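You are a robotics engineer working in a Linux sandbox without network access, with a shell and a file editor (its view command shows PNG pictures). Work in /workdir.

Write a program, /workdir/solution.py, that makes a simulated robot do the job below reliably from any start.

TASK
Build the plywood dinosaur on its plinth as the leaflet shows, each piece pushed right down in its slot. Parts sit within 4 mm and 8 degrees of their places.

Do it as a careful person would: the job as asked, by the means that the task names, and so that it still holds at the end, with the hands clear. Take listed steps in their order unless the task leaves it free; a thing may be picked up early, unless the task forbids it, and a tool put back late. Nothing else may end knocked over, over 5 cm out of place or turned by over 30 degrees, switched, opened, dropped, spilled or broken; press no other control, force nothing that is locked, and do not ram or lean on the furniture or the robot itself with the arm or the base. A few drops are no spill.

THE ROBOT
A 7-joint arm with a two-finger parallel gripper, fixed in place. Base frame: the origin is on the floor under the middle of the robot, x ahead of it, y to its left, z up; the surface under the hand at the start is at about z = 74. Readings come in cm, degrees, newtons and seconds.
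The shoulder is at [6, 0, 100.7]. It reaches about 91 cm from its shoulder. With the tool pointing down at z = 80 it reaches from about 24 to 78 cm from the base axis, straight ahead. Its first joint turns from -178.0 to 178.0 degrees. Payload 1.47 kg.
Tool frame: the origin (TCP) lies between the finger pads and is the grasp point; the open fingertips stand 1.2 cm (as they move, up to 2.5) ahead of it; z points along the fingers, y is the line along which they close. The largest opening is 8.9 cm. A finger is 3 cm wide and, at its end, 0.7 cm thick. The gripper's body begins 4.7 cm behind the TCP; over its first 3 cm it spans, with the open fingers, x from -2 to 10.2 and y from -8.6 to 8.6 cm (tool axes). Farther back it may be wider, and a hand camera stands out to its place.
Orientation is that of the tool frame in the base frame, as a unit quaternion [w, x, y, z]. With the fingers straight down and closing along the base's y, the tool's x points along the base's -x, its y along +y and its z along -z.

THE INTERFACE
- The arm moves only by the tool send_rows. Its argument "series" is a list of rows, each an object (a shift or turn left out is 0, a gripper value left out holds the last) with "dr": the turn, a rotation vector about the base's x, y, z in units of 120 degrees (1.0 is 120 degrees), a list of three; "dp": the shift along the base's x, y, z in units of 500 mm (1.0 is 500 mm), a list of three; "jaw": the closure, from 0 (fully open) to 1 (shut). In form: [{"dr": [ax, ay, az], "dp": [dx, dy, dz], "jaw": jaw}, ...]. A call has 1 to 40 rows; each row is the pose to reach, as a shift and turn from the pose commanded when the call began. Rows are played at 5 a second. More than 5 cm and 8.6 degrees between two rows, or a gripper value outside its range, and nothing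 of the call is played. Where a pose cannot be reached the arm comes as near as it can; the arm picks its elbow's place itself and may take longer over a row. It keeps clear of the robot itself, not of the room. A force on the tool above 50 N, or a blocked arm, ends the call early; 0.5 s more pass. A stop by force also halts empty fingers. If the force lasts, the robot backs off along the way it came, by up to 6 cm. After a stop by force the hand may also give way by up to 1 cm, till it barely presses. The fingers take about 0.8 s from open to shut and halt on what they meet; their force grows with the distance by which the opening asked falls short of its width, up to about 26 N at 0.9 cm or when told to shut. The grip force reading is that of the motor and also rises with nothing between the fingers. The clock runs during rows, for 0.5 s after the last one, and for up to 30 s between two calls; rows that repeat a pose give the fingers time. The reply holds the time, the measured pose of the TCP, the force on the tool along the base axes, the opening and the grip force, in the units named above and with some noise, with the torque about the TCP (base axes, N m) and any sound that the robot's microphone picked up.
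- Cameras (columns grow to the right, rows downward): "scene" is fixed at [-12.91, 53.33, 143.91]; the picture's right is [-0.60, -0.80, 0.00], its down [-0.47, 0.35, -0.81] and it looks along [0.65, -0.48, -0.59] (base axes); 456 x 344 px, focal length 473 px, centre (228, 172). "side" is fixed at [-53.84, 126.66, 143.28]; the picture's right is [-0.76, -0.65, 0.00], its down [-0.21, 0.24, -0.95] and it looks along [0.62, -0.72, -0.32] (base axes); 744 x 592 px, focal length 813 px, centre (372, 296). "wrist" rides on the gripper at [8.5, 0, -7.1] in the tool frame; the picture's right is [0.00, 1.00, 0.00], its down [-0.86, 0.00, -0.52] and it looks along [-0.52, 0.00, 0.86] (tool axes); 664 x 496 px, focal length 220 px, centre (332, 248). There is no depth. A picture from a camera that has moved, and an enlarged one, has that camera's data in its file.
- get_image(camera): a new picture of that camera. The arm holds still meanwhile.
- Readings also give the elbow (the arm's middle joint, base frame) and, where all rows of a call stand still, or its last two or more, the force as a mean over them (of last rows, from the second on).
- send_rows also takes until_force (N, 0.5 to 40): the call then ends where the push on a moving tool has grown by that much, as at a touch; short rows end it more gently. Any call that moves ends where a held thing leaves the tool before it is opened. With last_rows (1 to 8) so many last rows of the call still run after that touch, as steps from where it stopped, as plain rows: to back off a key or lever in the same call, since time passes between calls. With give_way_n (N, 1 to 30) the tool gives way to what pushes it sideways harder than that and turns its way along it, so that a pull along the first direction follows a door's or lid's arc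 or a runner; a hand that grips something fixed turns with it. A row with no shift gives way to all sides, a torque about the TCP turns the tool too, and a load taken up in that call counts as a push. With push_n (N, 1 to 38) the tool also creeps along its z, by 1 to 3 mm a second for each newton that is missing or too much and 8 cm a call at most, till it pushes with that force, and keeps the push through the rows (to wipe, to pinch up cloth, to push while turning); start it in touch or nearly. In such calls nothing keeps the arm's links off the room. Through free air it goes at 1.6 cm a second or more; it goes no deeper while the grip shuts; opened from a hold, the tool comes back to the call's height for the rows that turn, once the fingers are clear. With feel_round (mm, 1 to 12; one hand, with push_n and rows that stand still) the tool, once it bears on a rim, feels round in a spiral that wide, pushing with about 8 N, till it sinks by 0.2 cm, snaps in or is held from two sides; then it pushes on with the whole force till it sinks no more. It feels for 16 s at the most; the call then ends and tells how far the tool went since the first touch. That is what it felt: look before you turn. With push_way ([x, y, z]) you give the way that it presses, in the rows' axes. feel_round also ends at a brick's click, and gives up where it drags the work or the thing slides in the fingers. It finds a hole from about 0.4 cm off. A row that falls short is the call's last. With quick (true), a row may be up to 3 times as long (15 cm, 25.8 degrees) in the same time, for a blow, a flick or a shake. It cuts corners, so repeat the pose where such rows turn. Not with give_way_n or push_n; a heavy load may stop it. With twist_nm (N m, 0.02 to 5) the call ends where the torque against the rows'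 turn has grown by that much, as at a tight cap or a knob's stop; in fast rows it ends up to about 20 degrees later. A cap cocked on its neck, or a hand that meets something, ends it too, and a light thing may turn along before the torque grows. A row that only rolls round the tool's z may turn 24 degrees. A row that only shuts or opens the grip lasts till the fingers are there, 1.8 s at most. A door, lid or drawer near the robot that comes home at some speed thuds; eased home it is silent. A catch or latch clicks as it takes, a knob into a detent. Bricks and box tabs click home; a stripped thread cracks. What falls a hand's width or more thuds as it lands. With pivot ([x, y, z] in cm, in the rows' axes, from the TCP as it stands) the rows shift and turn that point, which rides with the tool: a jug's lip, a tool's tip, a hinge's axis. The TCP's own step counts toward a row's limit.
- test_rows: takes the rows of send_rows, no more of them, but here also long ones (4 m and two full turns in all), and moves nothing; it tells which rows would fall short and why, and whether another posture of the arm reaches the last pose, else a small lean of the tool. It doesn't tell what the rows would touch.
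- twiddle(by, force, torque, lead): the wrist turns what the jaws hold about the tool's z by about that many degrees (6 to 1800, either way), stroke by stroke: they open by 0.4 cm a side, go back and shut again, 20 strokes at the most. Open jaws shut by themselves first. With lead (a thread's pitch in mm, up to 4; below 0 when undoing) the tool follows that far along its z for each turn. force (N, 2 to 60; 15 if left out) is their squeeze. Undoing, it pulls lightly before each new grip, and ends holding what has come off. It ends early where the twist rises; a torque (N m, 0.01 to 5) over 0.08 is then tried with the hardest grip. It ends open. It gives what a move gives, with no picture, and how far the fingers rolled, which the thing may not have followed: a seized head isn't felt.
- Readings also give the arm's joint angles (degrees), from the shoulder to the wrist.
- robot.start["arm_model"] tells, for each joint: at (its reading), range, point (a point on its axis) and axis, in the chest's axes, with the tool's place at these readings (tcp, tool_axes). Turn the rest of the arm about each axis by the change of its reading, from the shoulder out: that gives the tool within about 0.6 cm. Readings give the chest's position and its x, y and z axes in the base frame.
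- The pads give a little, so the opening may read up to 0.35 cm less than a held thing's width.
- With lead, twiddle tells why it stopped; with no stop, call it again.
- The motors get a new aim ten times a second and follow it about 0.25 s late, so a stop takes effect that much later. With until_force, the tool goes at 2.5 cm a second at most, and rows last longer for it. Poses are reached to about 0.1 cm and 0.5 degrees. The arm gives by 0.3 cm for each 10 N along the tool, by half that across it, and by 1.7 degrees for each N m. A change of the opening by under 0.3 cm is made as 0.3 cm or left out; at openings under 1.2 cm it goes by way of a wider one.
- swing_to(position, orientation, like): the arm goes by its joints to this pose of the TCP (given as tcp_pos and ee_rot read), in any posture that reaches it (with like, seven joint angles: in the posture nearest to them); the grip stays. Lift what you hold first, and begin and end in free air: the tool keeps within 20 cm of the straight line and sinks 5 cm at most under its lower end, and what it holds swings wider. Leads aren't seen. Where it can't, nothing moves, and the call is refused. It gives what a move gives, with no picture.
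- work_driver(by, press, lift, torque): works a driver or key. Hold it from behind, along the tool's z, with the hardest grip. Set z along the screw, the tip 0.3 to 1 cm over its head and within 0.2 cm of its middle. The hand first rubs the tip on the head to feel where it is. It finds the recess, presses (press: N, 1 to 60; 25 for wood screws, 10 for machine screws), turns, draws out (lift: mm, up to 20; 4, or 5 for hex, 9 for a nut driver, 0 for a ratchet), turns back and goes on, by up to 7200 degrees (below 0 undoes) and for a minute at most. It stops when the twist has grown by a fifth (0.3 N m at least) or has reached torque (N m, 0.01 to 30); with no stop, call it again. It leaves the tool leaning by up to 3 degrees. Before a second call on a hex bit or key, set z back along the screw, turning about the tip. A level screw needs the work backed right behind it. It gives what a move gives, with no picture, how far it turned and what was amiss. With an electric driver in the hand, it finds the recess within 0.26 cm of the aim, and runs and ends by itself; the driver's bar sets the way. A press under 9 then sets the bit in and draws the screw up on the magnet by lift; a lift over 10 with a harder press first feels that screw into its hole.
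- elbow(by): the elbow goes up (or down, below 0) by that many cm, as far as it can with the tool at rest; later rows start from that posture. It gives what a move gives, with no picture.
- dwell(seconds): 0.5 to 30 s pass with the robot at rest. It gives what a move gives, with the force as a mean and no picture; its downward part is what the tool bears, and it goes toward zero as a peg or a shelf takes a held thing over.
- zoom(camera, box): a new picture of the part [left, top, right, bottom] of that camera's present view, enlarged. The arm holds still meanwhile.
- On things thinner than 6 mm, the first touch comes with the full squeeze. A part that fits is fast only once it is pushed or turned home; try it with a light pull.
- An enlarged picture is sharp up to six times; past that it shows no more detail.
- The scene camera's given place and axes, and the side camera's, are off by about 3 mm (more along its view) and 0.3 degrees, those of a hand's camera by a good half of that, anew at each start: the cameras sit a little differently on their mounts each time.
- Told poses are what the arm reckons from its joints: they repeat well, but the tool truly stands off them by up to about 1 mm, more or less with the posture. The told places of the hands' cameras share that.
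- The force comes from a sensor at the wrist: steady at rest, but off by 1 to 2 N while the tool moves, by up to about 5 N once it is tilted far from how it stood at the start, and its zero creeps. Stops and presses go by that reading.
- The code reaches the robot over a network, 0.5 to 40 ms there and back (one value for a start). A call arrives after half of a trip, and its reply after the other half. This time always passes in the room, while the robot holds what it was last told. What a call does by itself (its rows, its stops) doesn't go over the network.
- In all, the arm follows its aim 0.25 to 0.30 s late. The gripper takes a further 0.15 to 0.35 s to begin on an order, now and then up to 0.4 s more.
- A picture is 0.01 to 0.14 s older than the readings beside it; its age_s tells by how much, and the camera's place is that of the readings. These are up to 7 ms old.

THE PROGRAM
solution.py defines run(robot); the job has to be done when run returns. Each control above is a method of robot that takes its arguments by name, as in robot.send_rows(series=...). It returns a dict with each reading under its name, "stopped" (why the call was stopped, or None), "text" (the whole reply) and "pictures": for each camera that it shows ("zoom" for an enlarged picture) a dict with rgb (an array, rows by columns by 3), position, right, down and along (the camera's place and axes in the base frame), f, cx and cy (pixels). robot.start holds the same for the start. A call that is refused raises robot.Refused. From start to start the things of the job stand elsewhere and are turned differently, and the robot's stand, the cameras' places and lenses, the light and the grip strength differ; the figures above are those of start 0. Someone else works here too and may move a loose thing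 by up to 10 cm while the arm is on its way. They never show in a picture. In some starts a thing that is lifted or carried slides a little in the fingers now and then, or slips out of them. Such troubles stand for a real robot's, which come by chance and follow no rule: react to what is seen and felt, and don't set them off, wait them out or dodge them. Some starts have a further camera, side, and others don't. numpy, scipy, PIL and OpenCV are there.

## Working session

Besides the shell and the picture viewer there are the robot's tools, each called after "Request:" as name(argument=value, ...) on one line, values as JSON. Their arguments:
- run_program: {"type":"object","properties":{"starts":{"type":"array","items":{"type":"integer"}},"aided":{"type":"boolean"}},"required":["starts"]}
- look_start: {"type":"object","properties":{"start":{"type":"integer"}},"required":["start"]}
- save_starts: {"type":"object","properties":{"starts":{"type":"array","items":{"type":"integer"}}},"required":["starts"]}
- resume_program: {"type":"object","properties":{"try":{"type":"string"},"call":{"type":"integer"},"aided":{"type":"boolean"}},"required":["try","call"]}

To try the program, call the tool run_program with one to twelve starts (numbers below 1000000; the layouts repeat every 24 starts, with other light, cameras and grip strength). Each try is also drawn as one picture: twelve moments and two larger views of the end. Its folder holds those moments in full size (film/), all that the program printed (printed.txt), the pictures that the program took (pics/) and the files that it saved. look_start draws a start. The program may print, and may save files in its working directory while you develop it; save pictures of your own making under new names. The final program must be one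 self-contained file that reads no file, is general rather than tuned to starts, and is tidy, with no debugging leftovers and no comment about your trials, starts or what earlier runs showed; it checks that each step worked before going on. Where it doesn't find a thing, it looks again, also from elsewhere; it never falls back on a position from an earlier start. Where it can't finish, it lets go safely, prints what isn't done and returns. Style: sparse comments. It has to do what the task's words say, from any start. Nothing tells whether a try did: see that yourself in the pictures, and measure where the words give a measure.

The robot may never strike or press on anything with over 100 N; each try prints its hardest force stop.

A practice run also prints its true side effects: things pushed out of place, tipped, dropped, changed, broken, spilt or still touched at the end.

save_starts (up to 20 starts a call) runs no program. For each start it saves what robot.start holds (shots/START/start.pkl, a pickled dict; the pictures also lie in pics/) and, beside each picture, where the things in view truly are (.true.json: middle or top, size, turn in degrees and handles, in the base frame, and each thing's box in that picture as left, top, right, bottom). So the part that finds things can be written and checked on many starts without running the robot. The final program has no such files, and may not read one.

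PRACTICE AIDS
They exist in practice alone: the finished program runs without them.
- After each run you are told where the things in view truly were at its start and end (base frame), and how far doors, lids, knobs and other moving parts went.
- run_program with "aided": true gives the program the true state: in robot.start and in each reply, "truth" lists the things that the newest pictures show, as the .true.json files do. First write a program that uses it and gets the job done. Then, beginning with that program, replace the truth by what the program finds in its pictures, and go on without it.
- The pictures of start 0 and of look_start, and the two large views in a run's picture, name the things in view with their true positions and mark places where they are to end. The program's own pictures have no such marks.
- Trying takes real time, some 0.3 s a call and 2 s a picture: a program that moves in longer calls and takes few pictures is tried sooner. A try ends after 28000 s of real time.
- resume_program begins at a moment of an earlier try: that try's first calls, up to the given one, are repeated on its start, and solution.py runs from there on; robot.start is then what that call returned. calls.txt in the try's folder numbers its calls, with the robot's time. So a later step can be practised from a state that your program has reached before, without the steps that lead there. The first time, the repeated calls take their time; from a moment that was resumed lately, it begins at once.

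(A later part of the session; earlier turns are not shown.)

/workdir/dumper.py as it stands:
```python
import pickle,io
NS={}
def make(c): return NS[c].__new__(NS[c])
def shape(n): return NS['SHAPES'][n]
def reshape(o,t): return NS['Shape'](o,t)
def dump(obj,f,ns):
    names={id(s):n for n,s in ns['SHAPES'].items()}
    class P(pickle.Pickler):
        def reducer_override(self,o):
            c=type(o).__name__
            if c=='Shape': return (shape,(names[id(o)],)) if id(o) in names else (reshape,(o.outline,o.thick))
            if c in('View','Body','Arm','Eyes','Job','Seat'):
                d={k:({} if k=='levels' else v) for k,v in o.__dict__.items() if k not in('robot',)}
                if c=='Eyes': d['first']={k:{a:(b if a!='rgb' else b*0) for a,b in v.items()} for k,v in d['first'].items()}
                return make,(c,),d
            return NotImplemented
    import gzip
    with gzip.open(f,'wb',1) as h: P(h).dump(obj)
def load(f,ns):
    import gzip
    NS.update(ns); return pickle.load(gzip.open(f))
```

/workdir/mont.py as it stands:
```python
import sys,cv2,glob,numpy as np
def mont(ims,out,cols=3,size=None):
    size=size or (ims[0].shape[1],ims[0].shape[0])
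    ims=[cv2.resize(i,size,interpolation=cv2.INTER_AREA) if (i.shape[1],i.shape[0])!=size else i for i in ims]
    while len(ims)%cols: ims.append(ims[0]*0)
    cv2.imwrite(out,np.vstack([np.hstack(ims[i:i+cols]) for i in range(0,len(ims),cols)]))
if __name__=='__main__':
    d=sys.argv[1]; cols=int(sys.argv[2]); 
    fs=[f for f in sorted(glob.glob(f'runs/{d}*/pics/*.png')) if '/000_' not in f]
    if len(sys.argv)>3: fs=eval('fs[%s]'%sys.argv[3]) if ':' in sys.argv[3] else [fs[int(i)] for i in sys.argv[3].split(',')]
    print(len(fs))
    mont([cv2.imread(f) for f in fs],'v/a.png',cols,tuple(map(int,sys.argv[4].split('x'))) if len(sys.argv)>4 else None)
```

```bash
cd /workdir && cat src/d_vision.py src/e_find.py
```

```text
# ---------------------------------------------------------------- fitting models to pictures

class View:
    """A picture. mount and slack are the errors of the camera's told pose, lasting and for this picture."""

    def __init__(self, picture, mount, screens=()):
        self.rgb, self.mount, self.screens = picture['rgb'], mount, list(screens)
        self.f = float(picture['f'])
        self.centre = np.array([picture['cx'], picture['cy']]) - 0.5
        self.size = np.array(self.rgb.shape[1::-1])
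        axes = np.array([picture['right'], picture['down'], picture['along']]).T
        self.told = np.eye(4)
        self.told[:3, :3] = Rotation.from_matrix(axes).as_matrix()
        self.told[:3, 3] = picture['position']
        self.slack = Body('slack')
        self.levels = {}

    @property
    def world(self):
        return self.told @ self.mount.local @ self.slack.local

    def level(self, blur):
        if blur not in self.levels:
            self.levels[blur] = cv2.GaussianBlur(np.sqrt(self.rgb.astype(np.float32) + 12), (0, 0), blur)
        return self.levels[blur]

    def project(self, points):
        v = apply(inv(self.world), points)
        depth = np.maximum(v[..., 2:], 1e-3)
        return self.f * v[..., :2] / depth + self.centre, depth[..., 0]

    def inside(self, pixels, margin=3):
        return np.all((pixels > margin) & (pixels < self.size - 1 - margin), -1)

    def scale(self, point):
        return self.f / max(self.project(point)[1], 5.0)

    def clear(self, points, bodies):
        eye = self.world[:3, 3]
        free = np.ones(len(points), bool)
        for shape, T in self.screens + [(b.shape, b.world) for b in bodies]:
            U = inv(T)
            free &= ~shape.blocks(apply(U, points), apply(U, eye))
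        return free


def read(image, pixels):
    p = pixels.reshape(len(pixels), -1, 2).astype(np.float32)
    out = cv2.remap(image, p[..., 0], p[..., 1], cv2.INTER_LINEAR, borderMode=cv2.BORDER_REPLICATE)
    return out.reshape(pixels.shape[:-1] + image.shape[2:])


class Edges:
    """The edges of some bodies that a view should show, and the picture's contrast across them."""

    def __init__(self, view, bodies, others, reach, spacing=4.0, blur=0.8):
        self.view, self.bodies = view, bodies
        eye = view.world[:3, 3]
        rows = []
        for i, body in enumerate(bodies):
            T = body.world
            e = body.shape.edge_points(spacing / view.scale(body.middle))
            look = unit(apply(inv(T), eye) - e[:, :3])
            f1, f2 = np.sum(e[:, 6:9] * look, 1), np.sum(e[:, 9:12] * look, 1)
            contour = np.minimum(f1, f2) < 0
            keep = (np.maximum(f1, f2) > 0.02) & (contour | (e[:, 12] > 0))
            keep &= np.abs(np.sum(e[:, 3:6] * look, 1)) < 0.96
            keep &= view.inside(view.project(apply(T, e[:, :3]))[0])
            lifted = apply(T, e[:, :3] + 0.03 * (e[:, 6:9] + e[:, 9:12]))
            rows.append(np.c_[e[:, :3], apply(T, e[:, :3]), e[:, 3:6] @ T[:3, :3].T, lifted,
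                              contour, np.full(len(e), i)][keep])
        rows = np.vstack(rows)
        rows = rows[view.clear(rows[:, 9:12], others)]
        self.points, self.contour, self.owner = rows[:, :3], rows[:, 12] > 0, rows[:, 13].astype(int)
        self.pixels = view.project(rows[:, 3:6])[0]
        along = unit(view.project(rows[:, 3:6] + 0.01 * rows[:, 6:9])[0] - self.pixels)
        self.normal = along[:, ::-1] * [1, -1]
        self.step = blur / 1.6
        n = int(reach / self.step) + 2
        self.steps = np.arange(-n, n + 1) * self.step
        self.contrast = np.zeros((len(rows), len(self.steps)), np.float32)
        if len(rows):
            line = self.pixels[:, None] + self.steps[None, :, None] * self.normal[:, None]
            a, b, c = [read(view.level(blur), line + k * 1.8 * blur * along[:, None]) for k in (-1, 0, 1)]
            across = np.linalg.norm(np.gradient(a + b + c, axis=1), axis=2) * 1.6 / 3
            slope = np.linalg.norm(a - c, axis=2) / 3.6
            self.contrast = np.maximum(across - slope, 0) * view.inside(line, 1)
            self.floor = 2.5 * np.quantile(across, 0.3) + 0.01

    def linearise(self, free):
        """Where each point lies along its normal now, and how that changes with the free poses."""
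        X = np.zeros_like(self.points)
        for i, body in enumerate(self.bodies):
            X[self.owner == i] = apply(body.world, self.points[self.owner == i])
        C = self.view.world
        pixels, depth = self.view.project(X)
        g = np.c_[self.normal * self.view.f, -np.sum(self.normal * (pixels - self.view.centre), 1)]
        g = (g / depth[:, None]) @ C[:3, :3].T
        J = np.zeros((len(X), 6 * len(free)))
        for k, node in enumerate(free):
            if node in (self.view.mount, self.view.slack):
                T, sign = C, -np.ones(len(X))
            else:
                T, sign = node.world, np.array([node in b.chain() for b in self.bodies], float)[self.owner]
            if sign.any():
                J[:, 6 * k:6 * k + 6] = sign[:, None] * np.c_[
                    g @ T[:3, :3], np.radians(np.cross(X - T[:3, 3], g) @ T[:3, :3])]
        return np.sum(self.normal * (pixels - self.pixels), 1), J

    def peaks(self, count=4):
        g = self.contrast
        top = (g[:, 1:-1] > g[:, :-2]) & (g[:, 1:-1] >= g[:, 2:]) & (g[:, 1:-1] > self.floor)
        height = np.where(top, g[:, 1:-1], 0)
        j = np.argsort(-height, 1)[:, :count]
        i = np.arange(len(g))[:, None]
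        a, b, c = g[i, j], g[i, j + 1], g[i, j + 2]
        place = self.steps[j + 1] + self.step * np.clip((a - c) / (2 * (a - 2 * b + c) - 1e-9), -1, 1)
        return place, height[i, j] / (height[i, j] + 2 * self.floor)


def search(views, bodies, others, node, spans, blur=1.6):
    """Moves node to where, within spans along its own axes, the edges match best."""
    spans = np.array(spans, float)
    sets = []
    for view in views:
        e = Edges(view, bodies, others, 1, 5.0, blur)
        if len(e.points) > 5:
            J = e.linearise([node])[1]
            reach = min(float(np.max(np.abs(J) @ spans)) + 2, 150)
            sets.append((Edges(view, bodies, others, reach, 5.0, blur), J))
    if not sets:
        return
    speed = np.max([np.quantile(np.abs(J), 0.9, axis=0) for _, J in sets], 0)
    counts = np.ceil(spans * speed / (1.3 * blur))
    while np.prod(2 * counts + 1) > 30000:
        counts[np.argmax(counts)] -= 1
    grid = np.array(list(itertools.product(*[np.linspace(-s, s, int(2 * n + 1)) if n else [0.0]
                                             for s, n in zip(spans, counts)])), np.float32)
    score = np.zeros(len(grid))
    for e, J in sets:
        strength = e.contrast / (e.contrast + 3 * e.floor)
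        skip = 1 + len(J) // 400
        for row, j in zip(strength[::skip], (J[::skip] / e.step).astype(np.float32)):
            score += skip * row[np.clip(np.rint(grid @ j).astype(int) + len(row) // 2, 0, len(row) - 1)]
    score *= 1 - 0.04 * np.sum((grid / (spans + 1e-9)) ** 2, 1)
    best = grid[np.argmax(score)]
    node.local = node.local @ pose(best[:3], best[3:])


def refine(views, bodies, others, free, reaches=(4.0, 2.0), prior=None):
    """Least squares on the nearest edges. free maps bodies and mounts to their six spreads."""
    nodes = list(free)
    start = {n: (prior or {}).get(n, n.local.copy()) for n in nodes}
    spread = np.maximum(np.concatenate([free[n] for n in nodes]), 1e-5)
    for reach in reaches:
        sets = [e for e in (Edges(v, bodies, others, reach + 1) for v in views) if len(e.points)]
        found = [e.peaks() for e in sets]
        for width in np.geomspace(reach, max(reach / 3, 1.0), 5):
            H = np.diag(spread ** -2.0)
            rhs = -np.concatenate([offset(start[n], n.local) for n in nodes]) / spread ** 2
            for e, (place, strength) in zip(sets, found):
                now, J = e.linearise(nodes)
                miss = place - now[:, None]
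                weight = strength / (1 + (miss / (0.6 * width)) ** 2) ** 2
                pick = np.arange(len(now)), np.argmax(weight, 1)
                H += J.T @ (J * weight[pick][:, None])
                rhs += J.T @ (weight[pick] * miss[pick])
            for n, d in zip(nodes, np.linalg.solve(H, rhs).reshape(-1, 6)):
                n.local = n.local @ pose(d[:3], d[3:])


def match(views, bodies, others):
    """The share of the bodies' expected edge points that the pictures show."""
    found = total = 0
    for view in views:
        e = Edges(view, bodies, others, 3)
        if len(e.points):
            place, strength = e.peaks()
            found += np.any((np.abs(place) < 1.3) & (strength > 0.42), 1).sum()
            total += len(place)
    return found / (total + 3)


# ---------------------------------------------------------------- finding things by their colours

def tints(view):
    if 'tints' not in view.levels:
        r, g, b = cv2.split(np.log(cv2.GaussianBlur(view.rgb.astype(np.float32), (0, 0), 0.9) + 4))
        view.levels['tints'] = np.dstack([r - g, b - g, g])
    return view.levels['tints']


def table_tint(views, points):
    found = []
    for view in views:
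        pixels = view.project(points)[0]
        found.append(read(tints(view), pixels)[view.inside(pixels) & view.clear(points, [])])
    return np.median(np.vstack(found), 0)


def likeness(view, colour):
    if colour not in view.levels:
        mean, spread = np.array(COLOURS[colour], np.float32)
        miss = np.sum(((tints(view) - np.float32(view.mount.white) - mean) / spread) ** 2, 2)
        view.levels[colour] = 1 / (1 + (miss / 6) ** 2)
    return view.levels[colour]


def covered(view, bodies):
    """The pixels that these bodies and the robot take up."""
    mask = np.zeros(view.rgb.shape[:2], np.uint8)
    for shape, T in view.screens + [(b.shape, b.world) for b in bodies]:
        o = shape.outline
        a, b = [apply(T, np.c_[o[:, 0], np.full(len(o), y), o[:, 1]]) for y in (shape.low[1], shape.high[1])]
        for face in [a, b, *np.stack([a, np.roll(a, 1, 0), np.roll(b, 1, 0), b], 1)]:
            pixels, depth = view.project(face)
            if depth.min() > 1:
                cv2.fillPoly(mask, [np.round(pixels).astype(np.int32)], 1)
    return cv2.dilate(mask, np.ones((3, 3), np.uint8)).astype(np.float32)


def colour_match(views, bodies, others):
    """How far the faces that should be in view have the bodies' colours."""
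    found = total = 0
    for view, body in itertools.product(views, bodies):
        p, T = body.shape.face_points(), body.world
        facing = np.sum(p[:, 3:] * unit(apply(inv(T), view.world[:3, 3]) - p[:, :3]), 1)
        points = apply(T, p[:, :3] + 0.03 * p[:, 3:])
        pixels = view.project(points)[0]
        weight = np.maximum(facing, 0) * view.inside(pixels) * view.clear(points, others)
        found += weight @ read(likeness(view, body.shape.colour), pixels)
        total += weight.sum()
    return found / (total + 2)


def sightings(views, root, bodies, others, centre, span, cell, count=5):
    """The likeliest poses of a group that stands on the table, by sliding its colours over the pictures."""
    level = root.world
    level[:2, 3] = 0
    size = int(span / cell)
    grid = np.stack(np.meshgrid(*[c + cell * np.arange(-size, size + 1) for c in centre[:2]]), -1)
    hidden = [covered(v, others) for v in views]
    maps, samples = {}, []
    for body in bodies:
        p = body.shape.face_points()
        T = level @ inv(root.world) @ body.world
        p = apply(T, p[:, :3])[p[:, 3:] @ T[2, :3] > (0.5 if body.shape.thick > 2 else -0.5)]
        for x, y, z in p[np.random.default_rng(0).permutation(len(p))[:max(12, 90 // len(bodies))
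                                                                      if body is not bodies[0] else 90]]:
            samples.append((x, y, (body.shape.colour, round(z / cell) * cell)))
    for colour, z in {s[2] for s in samples}:
        found, total = 0, 0.5
        for view, mask in zip(views, hidden):
            pixels = view.project(np.dstack([grid, np.full(grid.shape[:2], z)]))[0]
            weight = view.inside(pixels) * (1 - read(mask, pixels))
            found, total = found + weight * read(likeness(view, colour), pixels), total + weight
        maps[colour, z] = np.float32(found / total)
    flat = np.array([s[:2] + (0,) for s in samples])
    radius = np.linalg.norm(flat, axis=1).max()
    pad = int(radius / cell) + 2
    maps = {k: np.pad(m, pad) for k, m in maps.items()}
    yaws = np.linspace(0, 360, 4 * int(np.clip(1.2 * radius / cell, 6, 20)), endpoint=False)
    score = np.zeros((len(yaws),) + grid.shape[:2], np.float32)
    for plane, yaw in zip(score, yaws):
        for (j, i, _), s in zip(np.rint(apply(at(yaw=yaw), flat) / cell).astype(int) + pad, samples):
            plane += maps[s[2]][i:i + len(grid), j:j + len(grid)]
    poses = []
    floor = 0.6 * score.max()
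    while len(poses) < count and score.max() > floor:
        k, i, j = np.unravel_index(np.argmax(score), score.shape)
        poses.append(at(*grid[i, j], 0, yaws[k]) @ level)
        score[np.abs(wrap(yaws - yaws[k])) < 30, max(i - 4, 0):i + 5, max(j - 4, 0):j + 5] = 0
    return poses
```

```bash
cd /workdir && cat src/f_arm.py src/g_eyes.py src/h_grasp.py
```

```text
# ---------------------------------------------------------------- the arm

DOWN = pose(turn=(180, 0, 0))
ARM_LENGTH, WRIST_BACK, WRIST_ASIDE = 64.9, 24.7, 7.6
SWEEP_RADIUS = 60


class Trouble(Exception):
    pass


def hand_pose(place, yaw, lean=(0, 0, 0)):
    """Fingers down and the camera's side toward yaw, then leant by a turn about level axes."""
    return at(*place, yaw) @ pose(turn=lean) @ DOWN


def closure(width):
    return float(np.clip(1 - width / 8.9, 0, 1))


class Arm:
    def __init__(self, robot):
        self.robot = robot
        start = robot.start
        self.shoulder = np.array(start['chest position']) + start['arm_model']['point'][0]
        self.hand = Body('hand')
        self.note(start)
        self.aim = self.pose.copy()

    @property
    def pose(self):
        return self.hand.local

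    def note(self, reply):
        w, x, y, z = reply['ee_rot']
        self.hand.local = pose(reply['tcp_pos'], Rotation.from_quat([x, y, z, w]).as_rotvec(degrees=True))
        self.width, self.joints, self.elbow = reply['gripper_width'], reply['joint angles'], reply['elbow']
        self.force, self.stopped, self.text = np.array(reply['wrist_force']), reply['stopped'], reply['text']

    def screens(self):
        joints = [self.shoulder - 30 * UP, self.shoulder, np.array(self.elbow),
                  apply(self.pose, [0, 0, -WRIST_BACK])]
        links = []
        for a, b in zip(joints, joints[1:]):
            d = b - a
            T = at(*a, heading(d)) @ pose(turn=(0, -np.degrees(np.arcsin(unit(d)[2])), 0))
            far = np.linalg.norm(d) + 5
            links.append((Shape([(-5, -6), (far, -6), (far, 6), (-5, 6)], 12), T))
        return hand_screens(self.pose, self.width) + links

    def slack(self, T):
        """How much more the arm could stretch with the tool at T."""
        v = T[..., :3, 3] - WRIST_BACK * T[..., :3, 2] - self.shoulder
        axial = np.sum(v * T[..., :3, 2], -1)
        across = np.sqrt(np.maximum(np.sum(v * v, -1) - axial ** 2, 0))
        return ARM_LENGTH - np.hypot(axial, across - WRIST_ASIDE)

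    def strain(self, poses, rise):
        """A cost for each pose, infinite where the arm can't take it or can't rise from it."""
        out = unit((poses[:, :3, 3] - self.shoulder) * [1, 1, 0])
        y, z = poses[:, :3, 1], poses[:, :3, 2]
        roll = np.abs(np.degrees(np.arctan2(np.sum(y * out, 1), np.cross(y, out)[:, 2])))
        tilt = np.degrees(np.arccos(np.clip(-z[:, 2], -1, 1)))
        slack = np.minimum(self.slack(poses), self.slack(at(z=rise) @ poses))
        possible = (roll + tilt / 2 < 160) & (np.sum(z * out, 1) > -0.17) & (slack > 0.7)
        return np.where(possible, roll / 600 + 0.25 * np.maximum(2.5 - slack, 0), np.inf)

    def polar(self, T):
        """Radius, bearing and height from the shoulder, the hand's roll from outward, and its lean."""
        axis = np.cross(-UP, T[:3, 2])
        lean = unit(axis) * np.degrees(np.arctan2(np.linalg.norm(axis), -T[2, 2]))
        yaw = heading((pose(turn=-lean) @ T)[:3, 0])
        v = T[:3, 3] - self.shoulder
        return np.r_[np.hypot(*v[:2]), heading(v), T[2, 3], wrap(yaw - heading(v)), apply(at(yaw=-yaw), lean)]

    def from_polar(self, p):
        place = apply(at(*self.shoulder[:2], 0, p[1]), [p[0], 0, p[2]])
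        return hand_pose(place, p[1] + p[3], p[4:])

    def play(self, poses, width=None, **options):
        """Runs through poses; tells whether it came to the last one."""
        for i in range(0, len(poses), 40):
            part = poses[i:i + 40]
            rows = [{'dp': ((T - self.aim)[:3, 3] / 50).tolist(),
                     'dr': (turn_of(T @ inv(self.aim)) / 120).tolist()} for T in part]
            if width is not None:
                rows[0]['jaw'] = closure(width)
            self.note(self.robot.send_rows(series=rows, **options))
            debug('play', len(rows), options, width, 'off', (self.pose - part[-1])[:3, 3], 'F', self.force, 'w', self.width, self.stopped)
            if self.stopped or 'out of reach' in self.text:
                self.settle()
                return False
            self.aim = part[-1].copy()
        return True

    def settle(self):
        """Reckons the next rows from where the hand is read to be, which takes out its standing error."""
        self.aim = self.pose.copy()

    @staticmethod
    def between(A, B, step=4.0):
        shift, turn = (B - A)[:3, 3], turn_of(B @ inv(A))
        n = int(max(1, np.ceil(np.linalg.norm(shift) / step), np.ceil(np.linalg.norm(turn) / 8)))
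        out = [pose(A[:3, 3] + shift * k / n, turn * k / n) for k in range(1, n + 1)]
        for T in out:
            T[:3, :3] = T[:3, :3] @ A[:3, :3]
        return out

    def line(self, goal, step=4.0, rest=0, width=None, **options):
        return self.play(self.between(self.aim, goal, step) + [goal] * rest, width, **options)

    def grip(self, width):
        self.play([self.aim], width)

    def travel(self, goal, height, width=None, radius=None):
        """Up to height, round the shoulder and gently down to goal; tells whether it came down freely."""
        a, b = self.polar(self.aim), self.polar(goal)
        a[3] = wrap(a[3] + self.joints[6]) - self.joints[6]
        b[1] = a[1] + wrap(b[1] - a[1])
        corners = [p.copy() for p in (a, a, a, b, b)]
        for p in corners[1:]:
            p[2] = max(p[2], height)
        for p in corners[2:4]:
            p[0] = radius or min(p[0], max(SWEEP_RADIUS, min(a[0], b[0])))
        path = [self.aim]
        for p, q in zip(corners, corners[1:]):
            d = np.abs(q - p)
            far = np.linalg.norm([d[0], np.radians(d[1]) * max(p[0], q[0]), d[2]])
            turn = np.linalg.norm([q[1] + q[3] - p[1] - p[3], *d[4:]])
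            n = int(np.ceil(max(far / 3.8, turn / 7.8) - 1e-3))
            for k in range(1, n + 1):
                s = p + (q - p) * k / n
                while self.slack(self.from_polar(s)) < 0.5:
                    s[0] -= 0.3
                path += self.between(path[-1], self.from_polar(s), 4.8)
        if not self.play(path[1:] + path[-1:], width):
            raise Trouble('the arm was held up on its way: %s' % (self.stopped or 'out of reach'))
        self.settle()
        return corners[-1][2] - b[2] < 0.1 or self.line(goal, 1.0, rest=1, until_force=4)


class Eyes:
    def __init__(self, robot, arm):
        self.robot, self.arm = robot, arm
        self.first = robot.start['pictures']
        self.mounts = {name: Body(name) for name in self.first}
        self.fixed = [name for name in self.first if name != 'wrist']
        self.wrist = inv(arm.pose) @ View(self.first['wrist'], None).told

    def view(self, camera, picture):
        view = View(picture, self.mounts[camera], self.arm.screens())
        if camera == 'wrist':
            debug('  camera', offset(self.wrist, inv(self.arm.pose) @ view.told))
            self.wrist = inv(self.arm.pose) @ view.told
        return view

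    def picture(self, camera):
        return self.view(camera, self.robot.get_image(camera=camera)['pictures'][camera])

    def expected(self, camera):
        view = View(self.first[camera], self.mounts[camera], self.arm.screens())
        if camera == 'wrist':
            view.told = self.arm.pose @ self.wrist
        return view

    def zoom(self, camera, points):
        view = self.expected(camera)
        pixels = np.clip(view.project(points)[0], 0, view.size)
        low, high = pixels.min(0), pixels.max(0)
        size = view.size * np.clip(np.max((high - low) / view.size), 1 / 6, 1)
        corner = np.clip((low + high - size) / 2, 0, view.size - size)
        box = [int(round(v)) for v in (*corner, *(corner + size))]
        return self.view(camera, self.robot.zoom(camera=camera, box=box)['pictures']['zoom'])

    def best_fixed(self, bodies, others):
        """The fixed camera that shows most of these bodies, if any does."""
        def worth(camera):
            view = self.expected(camera)
            points = np.vstack([apply(b.world, b.shape.edge_points(0.5)[:, :3]) for b in bodies])
            seen = view.inside(view.project(points)[0]) & view.clear(points, [o for o in others if o not in bodies])
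            return seen.mean() * view.scale(points.mean(0))
        camera = max(self.fixed, key=worth)
        return camera if worth(camera) > 0.5 else None

    def close_up(self, points, bodies, others):
        cameras = ['wrist', self.best_fixed(bodies, others)]
        return [self.zoom(camera, points) for camera in cameras if camera]


# ---------------------------------------------------------------- choosing a grasp

TIP = 2.5


class Relief:
    """The heights of some bodies round a place, as seen from above."""
    CELL, SIZE = 0.25, 320

    def __init__(self, bodies, centre, floor):
        self.corner = centre[:2] - self.CELL * self.SIZE / 2
        self.fine = np.full((self.SIZE, self.SIZE), floor, np.float32)
        for body in bodies:
            p, T = body.shape.face_points(0.17), body.world
            p = apply(T, p[p[:, 3:] @ T[2, :3] > 0.05, :3])
            np.maximum.at(self.fine, self.cells(p), p[:, 2].astype(np.float32))
        self.coarse = cv2.dilate(self.fine, np.ones((7, 7), np.uint8))

    def cells(self, points):
        return tuple(np.clip((points[..., i] - self.corner[i]) / self.CELL, 0, self.SIZE - 1).astype(int)
                     for i in (0, 1))

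    def under(self, poses, points, heights):
        """For each pose, whether all the points that it carries stand above the heights."""
        p = np.float32(points) @ np.float32(poses[:, :3, :3].transpose(0, 2, 1)) + np.float32(poses[:, None, :3, 3])
        return np.all(p[..., 2] > heights[self.cells(p)], 1)

    def admits(self, poses, width):
        """At which of these poses the hand can come straight down."""
        w = width / 2
        fingers = skin([(-1.75, 1.75, w + 0.85, TIP - 2.8, TIP + 0.25), (-0.9, 0.9, w + 1.5, TIP - 1, TIP - 0.6)], 0.4)
        palm = skin([(-1.3, 1.3, w + 2.4, -4, TIP - 3.2), (-2.2, 10.2, 6.2, -7.5, -4.1), (-6.5, 10.2, 6.5, -16, -7.5),
                     (-6.5, 6.5, 6.5, -30, -16)], 1.6)
        free = self.under(poses, fingers, self.fine)
        free[free] = self.under(poses[free], palm, self.coarse)
        return free


def skin(boxes, step):
    """Points on the ends and the x sides of boxes: x from, x to, half of y, z from, z to."""
    def spaced(a, b):
        return np.linspace(a, b, int(np.ceil((b - a) / step)) + 1)
    points = []
    for x0, x1, y, z0, z1 in boxes:
        points += itertools.product(spaced(x0, x1), spaced(-y, y), [z1])
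        points += itertools.product([x0, x1], spaced(-y, y), spaced(z0, z1)[:-1:2])
    return np.array(points)


def grasps(shape, push_x):
    """Hand poses in a piece's own frame and their costs; upright, deep and over push_x is cheap."""
    if 'grasps' not in shape.cache:
        face = shape.face_points(0.2)
        face = face[face[:, 4] > 0.5, :3]
        top = face[np.abs(face[:, 0] - push_x) < 1.6, 2].max()
        found = []
        for tilt, side, x, z in itertools.product(range(-72, 73, 9), (0, 180), push_x + np.arange(-3.5, 3.6, 0.5),
                                                  top - np.arange(0.4, 3.9, 0.2)):
            G = pose((x, 0, z), (0, tilt, 0)) @ at(yaw=side) @ DOWN @ at(z=-TIP)
            p = apply(inv(G), face)
            held = (np.abs(p[:, 0]) < 1.6) & (p[:, 2] < TIP)
            area = 0.04 * held.sum()
            if area > 1.8 and p[held, 2].min() > TIP - 3.3 and p[:, 2].min() > -4 and G[2, 0] > -0.5:
                lever = abs(face[held, 0].mean() - push_x)
                found.append((abs(tilt) / 12 + 0.7 * lever + 12 / area, G))
        found.sort(key=lambda g: g[0])
        shape.cache['grasps'] = tuple(np.array(part) for part in zip(*found))
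    return shape.cache['grasps']
```

```bash
cd /workdir && cat src/i_job.py; cat debugger.py dev.py lg.sh ov.py
```

```text
# ---------------------------------------------------------------- the job

FOOT = 0.8
TABLE_BELOW_SHOULDER = 26.7

# Spreads of a pose: x, y, z, and the turns about them.
ON_TABLE = (0.4, 0.4, 0.08, 0.08, 0.08, 1.5)
IN_SLOT = (0.08, 0.04, 0.04, 0.8, 0.5, 0.5)
IN_HAND = (0.3, 0.03, 0.3, 0.3, 3.0, 0.3)
WOBBLE = (0.06, 0.06, 0.06, 0.04, 0.04, 0.04)


class Seat:
    """A piece's place on its base, and how far it slides in."""

    def __init__(self, kind, base, local, depth, push_x=0.0):
        self.kind, self.base, self.local, self.depth, self.push_x = kind, base, local, depth, push_x
        self.piece = None
        self.turns = (0,) if kind in ('backbone', 'head') else (0, 180)
        # A firm push on the neck or the tail would tip the backbone out of its legs.
        self.force = 2.0 if kind in ('head', 'tail spikes') else 5.0

    @property
    def world(self):
        return self.base.piece.world @ self.local


def leaflet(plinth):
    ground = Seat('plinth', None, None, 0)
    ground.piece = plinth
    seats = [Seat('narrow leg', ground, at(-10, 0, FOOT, 90), 2 - FOOT),
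             Seat('wide leg', ground, at(5, 0, FOOT, 90), 2 - FOOT),
             Seat('fern', ground, at(11.8, -4.2, FOOT), 2 - FOOT)]
    bone = Seat('backbone', ground, at(-2.5, 0, FOOT + 5), 3.1, 1.0)
    ribs = [Seat(kind, bone, at(x, 0, z, 90), 3.2) for kind, x, z in (
        ('small rib', -5, 1.5), ('large rib', 0, 1.8), ('large rib', 5, 2.2), ('small rib', 10, 2.6))]
    plates = [Seat(kind, rib, at(x, 0, z, 90), 2.3) for rib in ribs for x in (-1.8, 1.8)
              for kind, z in [('yellow plate', 4.7) if rib.kind == 'small rib' else ('orange plate', 6.1)]]
    spikes = [Seat('tail spikes', bone, at(x, 0, z, 90), 2.1) for x, z in ((17, 4.0), (21.2, 3.8))]
    return seats + [bone, Seat('head', bone, at(-15, 0, 3.3), 1.3, -0.2)] + ribs + plates + spikes


class Job:
    def __init__(self, robot):
        self.arm = Arm(robot)
        self.eyes = Eyes(robot, self.arm)
        self.table = Body('table', local=at(z=self.arm.shoulder[2] - TABLE_BELOW_SHOULDER))
        self.hold = Body('hold', parent=self.arm.hand)
        self.bodies = []
        self.seats = []

    @property
    def floor(self):
        return self.table.local[2, 3]

    def family(self, root):
        return [b for b in self.bodies if root in b.chain()]

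    def root(self, body):
        return body.chain()[-2]

    # ------------------------------------------------------------ seeing

    def group(self, name):
        root = Body(name, SHAPES[name], self.table)
        return [root] + [Body(kind, SHAPES[kind], root, at(x, y, z)) for kind, x, y, z in STOCK.get(name, [])]

    def level(self, root):
        """The root's pose, set flat on the table."""
        return at(*root.local[:2, 3], 0, heading(root.local[:3, 0]))

    def locate(self, views, group, centre, span):
        """Looks for a group all over the pictures and leaves it where it fits best."""
        root = group[0]
        others = [b for b in self.bodies if b not in group]
        small = np.ptp(root.shape.corners[:, 0]) < 12
        before, root.local = root.local, np.eye(4)
        found = []
        for T in sightings(views, root, group, others, centre, span, 0.6 if small else 1.0):
            root.put(self.table, T)
            search(views, group, others + group, root, (1.2, 1.2, 0, 0, 0, 15) if small else (2.6, 1.8, 0, 0, 0, 5))
            refine(views, group, others + group, {root: (1, 1, 0, 0, 0, 4)}, (6, 3))
            fits = match(views, group, others + group), colour_match(views, group, others + group)
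            debug('  candidate', root.name, root.world[:2, 3], heading(root.world[:3, 0]), np.array(fits))
            found.append((fits[0] + fits[1], fits, root.local))
        _, fits, T = max(found, key=lambda f: f[0], default=(0, (0, 0), None))
        good = fits[0] > 0.35 and fits[1] > 0.4
        root.local = T if good else before
        return good

    def lookout(self, bearing, roll, radius=50, lean=0):
        self.arm.travel(self.arm.from_polar([radius, bearing, self.floor + 29, roll, 0, -lean, 0]), self.floor + 29)
        return self.eyes.picture('wrist')

    def survey(self):
        arm, eyes = self.arm, self.eyes
        views = [eyes.view(camera, picture) for camera, picture in eyes.first.items()]
        ahead = np.array([apply(at(*arm.shoulder[:2], self.floor, a), [r, 0, 0])
                          for r in range(30, 72, 2) for a in range(-30, 91, 2)])
        for view in views:
            view.mount.white = table_tint([view], ahead)
        plinth = self.group('plinth')
        seen = self.locate(views, plinth, arm.shoulder + [25, 15, 0], 70)
        bearing = heading(plinth[0].middle - arm.shoulder) if seen else 30
        views += [self.lookout(bearing + 38, 90), self.lookout(bearing, 0, 48, 45), self.lookout(bearing - 42, -90)]
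        for name in ('plinth', 'rib rack', 'plate rack', 'backbone rack', 'head'):
            group = self.group(name)
            if not self.locate(views, group, arm.shoulder + [25, 15, 0], 75):
                raise Trouble('the %s was not found' % name)
            self.bodies += group
        self.calibrate(views)
        self.seats = leaflet(self.bodies[0])

    def calibrate(self, views):
        free = {b: (1, 1, 0, 0, 0, 3) for b in self.bodies if b.parent is self.table}
        free.update({v.slack: WOBBLE for v in views if v.mount.name == 'wrist'})
        free.update({m: (0.2,) * 6 if name == 'wrist' else (0.4,) * 3 + (0.3,) * 3
                     for name, m in self.eyes.mounts.items()})
        free[self.table] = (0, 0, 0.5, 0, 0, 0)
        refine(views, self.bodies, self.bodies, free, (8, 5, 3, 2, 2))
        debug('calibrated table', self.floor, {k: offset(np.eye(4), m.local) for k, m in self.eyes.mounts.items()})
        debug('match', [round(match([v], self.bodies, self.bodies), 2) for v in views], show=(views, self.bodies))

    def fit(self, views, root, loose, spans=None):
        """Fits a group, some of its pieces one by one, and what the hand holds."""
        group, held = self.family(root), self.family(self.hold)
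        debug(dump=(self, views, root, loose))
        free = {root: ON_TABLE, **{b: IN_SLOT for b in loose if b is not root}}
        free.update({v.slack: WOBBLE for v in views if v.mount.name != 'wrist'})
        prior = {root: self.level(root)}
        if held:
            free[self.hold] = IN_HAND
            search(views, held, self.bodies, self.hold, (0.5, 0, 0.5, 0, 5, 0), 2.5)
        search(views, group, self.bodies, root, (0.3, 0.3, 0, 0, 0, 1), 2.5)
        refine(views, group + held, self.bodies, free, (8, 4, 2), prior)

    # ------------------------------------------------------------ handling

    def opening(self, piece):
        return piece.shape.thick + 2.0

    def cruise(self):
        """The height above which the hand and its load are clear of everything."""
        tops = [apply(b.world, b.shape.corners)[:, 2].max() for b in self.bodies if self.hold not in b.chain()]
        lows = [apply(b.world, b.shape.corners)[:, 2].min() for b in self.family(self.hold)]
        hang = max([4.0] + [self.arm.pose[2, 3] - z for z in lows])
        return max(tops) + 3 + hang

    def reachable(self, T, rise):
        _, _, _, roll, lean_x, lean_y, _ = self.arm.polar(T)
        inward = lean_y * np.cos(np.radians(roll)) + lean_x * np.sin(np.radians(roll))
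        return abs(roll) < 160 and inward < 6 and min(self.arm.slack(T), self.arm.slack(moved(T, rise * UP))) > 0.8

    def plan(self, piece, seat):
        """The best grasp that suits both the piece's place and its seat, and the turn at the seat."""
        others = [b for b in self.bodies if b is not piece]
        here, there = piece.world, seat.world
        near_here, near_there = surface(others, here[:3, 3]), surface(others, there[:3, 3])
        best = (np.inf, None, None)
        for cost, G in grasps(piece.shape, seat.push_x):
            if cost > best[0]:
                break
            if not self.reachable(here @ G, 9.5) or hand_hits(here @ G, self.opening(piece), near_here, self.floor):
                continue
            for turn in seat.turns:
                T = there @ at(yaw=turn) @ G
                total = cost + (abs(self.arm.polar(T)[3]) + abs(self.arm.polar(here @ G)[3]) / 3) / 600
                if total < best[0] and self.reachable(T, seat.depth + 4) and not hand_hits(
                        T, piece.shape.thick + 1.2, near_there, self.floor):
                    best = (total, G, turn)
        if best[1] is None:
            raise Trouble('no grasp suits the %s' % piece.name)
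        debug('grasp', piece.name, 'cost %.2f' % best[0], apply(best[1], [0, 0, TIP]), best[1][:3, 2], 'turn', best[2], self.arm.polar(here @ best[1]))
        return best[1:]

    def around(self, body, margin):
        corners = apply(body.world, body.shape.corners)
        return np.vstack([corners + d for d in margin * np.vstack([np.eye(3), -np.eye(3)])])

    def relocate(self, root):
        """Looks from above for a group that is no longer where it was."""
        arm = self.arm
        group = self.family(root)
        radius, bearing = arm.polar(at(*root.middle) @ DOWN)[:2]
        views = []
        for roll in (60, -60, 0):
            views.append(self.lookout(bearing + roll / 8, roll, np.clip(radius, 40, 55)))
            views += [self.eyes.picture(camera) for camera in self.eyes.fixed[:1] if roll == 60]
            if self.locate(views, group, root.middle, 16 if roll else 40):
                debug('relocated', root.name, show=(views, self.bodies))
                return
        raise Trouble('the %s was not found again' % root.name)

    def pick(self, piece, seat):
        arm, root = self.arm, self.root(piece)
        G, turn = self.plan(piece, seat)
        top = apply(piece.world, piece.shape.corners)[:, 2].max()
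        rise = top + 2.5 - apply(piece.world @ G, [0, 0, TIP])[2]
        arm.travel(moved(piece.world @ G, rise * UP), self.cruise(), self.opening(piece))
        views = self.eyes.close_up(self.around(piece, 3), [piece], self.bodies)
        before = piece.world
        self.fit(views, root, [piece])
        debug('pick fit', offset(before, piece.world), self.scores(views, piece, root), show=(views, self.bodies))
        if match(views[:1], self.family(root), self.bodies) < 0.45:
            self.relocate(root)
            return None
        if match(views, [piece], self.bodies) < 0.4:
            raise Trouble('the %s is gone' % piece.name)
        arm.line(moved(piece.world @ G, (rise - 1.5) * UP))
        if not arm.line(piece.world @ G, 0.5, until_force=4):
            return None
        arm.grip(0)
        if abs(arm.width - piece.shape.thick) > 0.3:
            arm.grip(self.opening(piece))
            return None
        self.hold.local = inv(G) @ at(*apply(G, [0, 0, TIP - 1]))
        piece.parent, piece.local = self.hold, inv(G @ self.hold.local)
        arm.line(moved(arm.aim, 2.5 * UP), 0.8)
        return turn

    def scores(self, views, piece, root):
        return np.array([[f([v], b, self.bodies) for v in views] for b in ([piece], self.family(root)) for f in (match, colour_match)]).ravel()

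    def align(self, piece, seat, turn):
        """Brings the held piece just over its slot, and gives the hand's pose with the piece home."""
        arm, base = self.arm, seat.base.piece
        root, above = self.root(base), (seat.depth + 1.0) * UP

        def target():
            return seat.world @ at(yaw=turn) @ inv(piece.world) @ arm.pose

        near = False
        for _ in range(6):
            if not near:
                arm.travel(moved(target(), above), self.cruise(), radius=39 if piece.name == 'backbone' else None)
            frame = np.vstack([self.around(piece, 1), apply(seat.world, piece.shape.corners) - UP])
            views = self.eyes.close_up(frame, [piece, base], self.bodies)
            before = self.hold.local, base.world
            self.fit(views, root, self.family(root))
            debug('place fit hold', offset(before[0], self.hold.local), 'base', offset(before[1], base.world), self.scores(views, piece, root), show=(views, self.bodies))
            near = match(views, self.family(root), self.bodies) > 0.45
            if not near:
                self.relocate(root)
                continue
            home = target()
            error = offset(arm.aim, moved(home, above))
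            arm.line(moved(home, above), 1.0, rest=1)
            if np.linalg.norm(error[:3]) < 0.4 and np.linalg.norm(error[3:]) < 2:
                return home
        raise Trouble('the %s could not be lined up with its slot' % piece.name)

    def insert(self, home, seat):
        """Pushes the piece down, and works it round in small circles where it catches."""
        arm = self.arm
        calm = arm.force

        def gap():
            return (arm.pose - home)[2, 3]

        for radius in (0.1, 0.16, 0.24, 0):
            arm.line(moved(arm.aim, -(gap() + 0.04 * seat.force + 0.05) * UP), 0.2, until_force=seat.force)
            debug('gap', (arm.pose - home)[:3, 3], arm.force - calm)
            if gap() < 0.25 or not radius:
                break
            centre = moved(arm.aim, -0.15 * UP)
            arm.play([centre] + [moved(centre, apply(at(yaw=a), [radius, 0, 0])) for a in range(0, 361, 40)] + [centre])
            debug('wiggled', (arm.pose - home)[:3, 3], arm.force - calm)
            arm.line(moved(centre, 0.015 * (arm.force - calm)))
        return gap() < 0.25

    def place(self, piece, seat, turn):
        arm, base = self.arm, seat.base.piece
        home = self.align(piece, seat, turn)
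        self.insert(home, seat)
        piece.put(base, seat.world)
        seat.piece = piece
        arm.grip(piece.shape.thick + 1.2)
        arm.line(moved(arm.aim, 5 * UP), 1.5, rest=1)
        views = self.eyes.close_up(self.around(piece, 2), [piece], self.bodies)
        self.fit(views, self.root(base), self.family(self.root(base)))
        debug('seated', offset(seat.world, piece.world), self.scores(views, piece, self.root(base)), show=(views, self.bodies))

    def build(self):
        self.survey()
        for seat in self.seats:
            debug('=====', seat.kind)
            spare = [b for b in self.bodies if b.name == seat.kind and self.root(b).name != 'plinth']
            piece = min(spare, key=lambda b: np.linalg.norm(b.middle - self.arm.shoulder))
            for _ in range(4):
                turn = self.pick(piece, seat)
                if turn is not None:
                    break
            else:
                raise Trouble('the %s could not be picked up' % piece.name)
            self.place(piece, seat, turn)
        self.arm.line(moved(self.arm.aim, 8 * UP))


def run(robot):
    try:
        Job(robot).build()
    except Trouble as trouble:
        debug('TROUBLE', trouble)
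        print('Not finished: %s.' % trouble)


# ---- dev only
import pickle as _pk, time as _tm, os as _os
np.set_printoptions(precision=2, suppress=True, linewidth=220)
_LOG = open('log.txt', 'w'); _N = [0]
def _overlay(v, bodies):
    g = 175 / max(np.quantile(v.rgb, .9), 20)
    im = np.clip(v.rgb[:, :, ::-1] * g, 0, 255).astype('u1').copy()
    e = Edges(v, bodies, bodies, 3, 6.0)
    if len(e.points):
        pl, st = e.peaks(); ok = ((np.abs(pl) < 1.3) & (st > .42)).any(1)
        for p, o in zip(e.pixels, ok):
            cv2.circle(im, tuple(np.round(p * 8).astype(int)), 8, (0, 255, 0) if o else (255, 0, 255), -1, cv2.LINE_AA, 3)
    return cv2.resize(im, (int(im.shape[1] * 400 / im.shape[0]), 400), interpolation=cv2.INTER_AREA)
import sys as _sys; _sys.path.insert(0, '/workdir'); import dumper as _du
np.set_printoptions(legacy='1.25')
def debug(*a, show=None, dump=None):
    tag = ''
    if dump:
        _du.dump(dump, 'd%03d.pk' % (_N[0] + 1), globals())
        if not a: return
    if show:
        _N[0] += 1; tag = '[%03d]' % _N[0]
        cv2.imwrite('o%03d.jpg' % _N[0], np.hstack([_overlay(v, show[1]) for v in show[0]]))
    print('%5.0f' % _tm.process_time(), *a, tag, file=_LOG, flush=True)
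import glob,pickle,sys
exec(''.join(open(f).read() for f in sorted(glob.glob('/workdir/src/*.py'))))
from mont import mont
np.set_printoptions(precision=2,suppress=True,linewidth=200)
def overlay(v,bodies,others=None,gain=None,k=1,screens=False):
    g=gain or 170/np.quantile(v.rgb,.9)
    im=cv2.resize(np.clip(v.rgb[:,:,::-1]*g,0,255).astype('u1'),None,fx=k,fy=k,interpolation=cv2.INTER_CUBIC)
    e=Edges(v,bodies,others or bodies,3)
    if len(e.points):
        pl,st=e.peaks(); ok=((np.abs(pl)<1.3)&(st>0)).any(1)
        for p,o in zip(e.pixels,ok): cv2.circle(im,tuple(np.round(((p+.5)*k-.5)*8).astype(int)),6,(0,255,0) if o else (255,0,255),-1,cv2.LINE_AA,3)
    if screens:
        for s,T in v.screens:
            for r in s.edges:
                p,d=v.project(apply(T,[r[:3],r[3:6]]))
                if d.min()>.5: cv2.line(im,*[tuple((q*k).astype(int)) for q in p],(255,255,0),1)
    return im
def tool(p):
    T=np.eye(4);T[:3,:3]=p['R'];T[:3,3]=p['tcp'];return T
def racked(name,T):
    r=Body(name,SHAPES[name],None,T)
    return [r]+[Body(k,SHAPES[k],r,at(x,y,z)) for k,x,y,z in STOCK.get(name,[])]
from tr import truth
def true_groups(T):
    g={}
    by=lambda n:[t for t in T if t['name'].startswith(n)]
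    t=by('dinosaur')[0]; g['plinth']=at(*t['centre'][:2],74,t['yaw'])
    t=by('head')[0]; g['head']=at(*t['centre'][:2],74,t['yaw'])@at(1.45)
    t=by('backbone')[0]; g['backbone rack']=at(*t['centre'][:2],74,t['yaw'])@at(-5.6)
    t=by('large'); g['rib rack']=at(*np.mean([u['centre'][:2] for u in t],0),74,t[0]['yaw'])
    t=by('orange'); g['plate rack']=at(*np.mean([u['centre'][:2] for u in t],0),74,t[0]['yaw'])@at(0,2.75)
    return g
def start_views(i):
    s=pickle.load(open(f'/workdir/shots/{i}/start.pkl','rb')); q=s['ee_rot']
    T=np.eye(4); T[:3,:3]=Rotation.from_quat(q[1:]+q[:1]).as_matrix(); T[:3,3]=s['tcp_pos']
    return {k:View(p,Body(k),hand_screens(T,s['gripper_width'])) for k,p in s['pictures'].items()}

import dumper
def load(run,n): return dumper.load(glob.glob('/workdir/runs/%s*/d%03d.pk'%(run,n))[0],globals())
def debug(*a,**k): pass
#!/bin/sh
# lg.sh RUNDIR : compact log without plain moves
grep -v -E "candidate|play [0-9]+ \{\} " /workdir/runs/$1/log.txt | grep -v -E "play.*(None|[0-9]) *$" | sed -e 's/: the force.*//' -e "s/play [0-9]* {'until_force': /stop /" -e 's/\[ */[/g' -e 's/  */ /g' -e 's/\([[ -]\)0\./\1./g' -e 's/ *\]/]/g' | cut -d' ' -f3- | cut -c1-170
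import sys,glob,cv2,numpy as np
d=glob.glob('/workdir/runs/%s*'%sys.argv[1])[0]
ims=[cv2.imread('%s/o%03d.jpg'%(d,int(n))) for n in sys.argv[2:]]
w=max(i.shape[1] for i in ims)
cv2.imwrite('/workdir/v/a.png',np.vstack([np.pad(i,((0,0),(0,w-i.shape[1]),(0,0))) for i in ims]))
```

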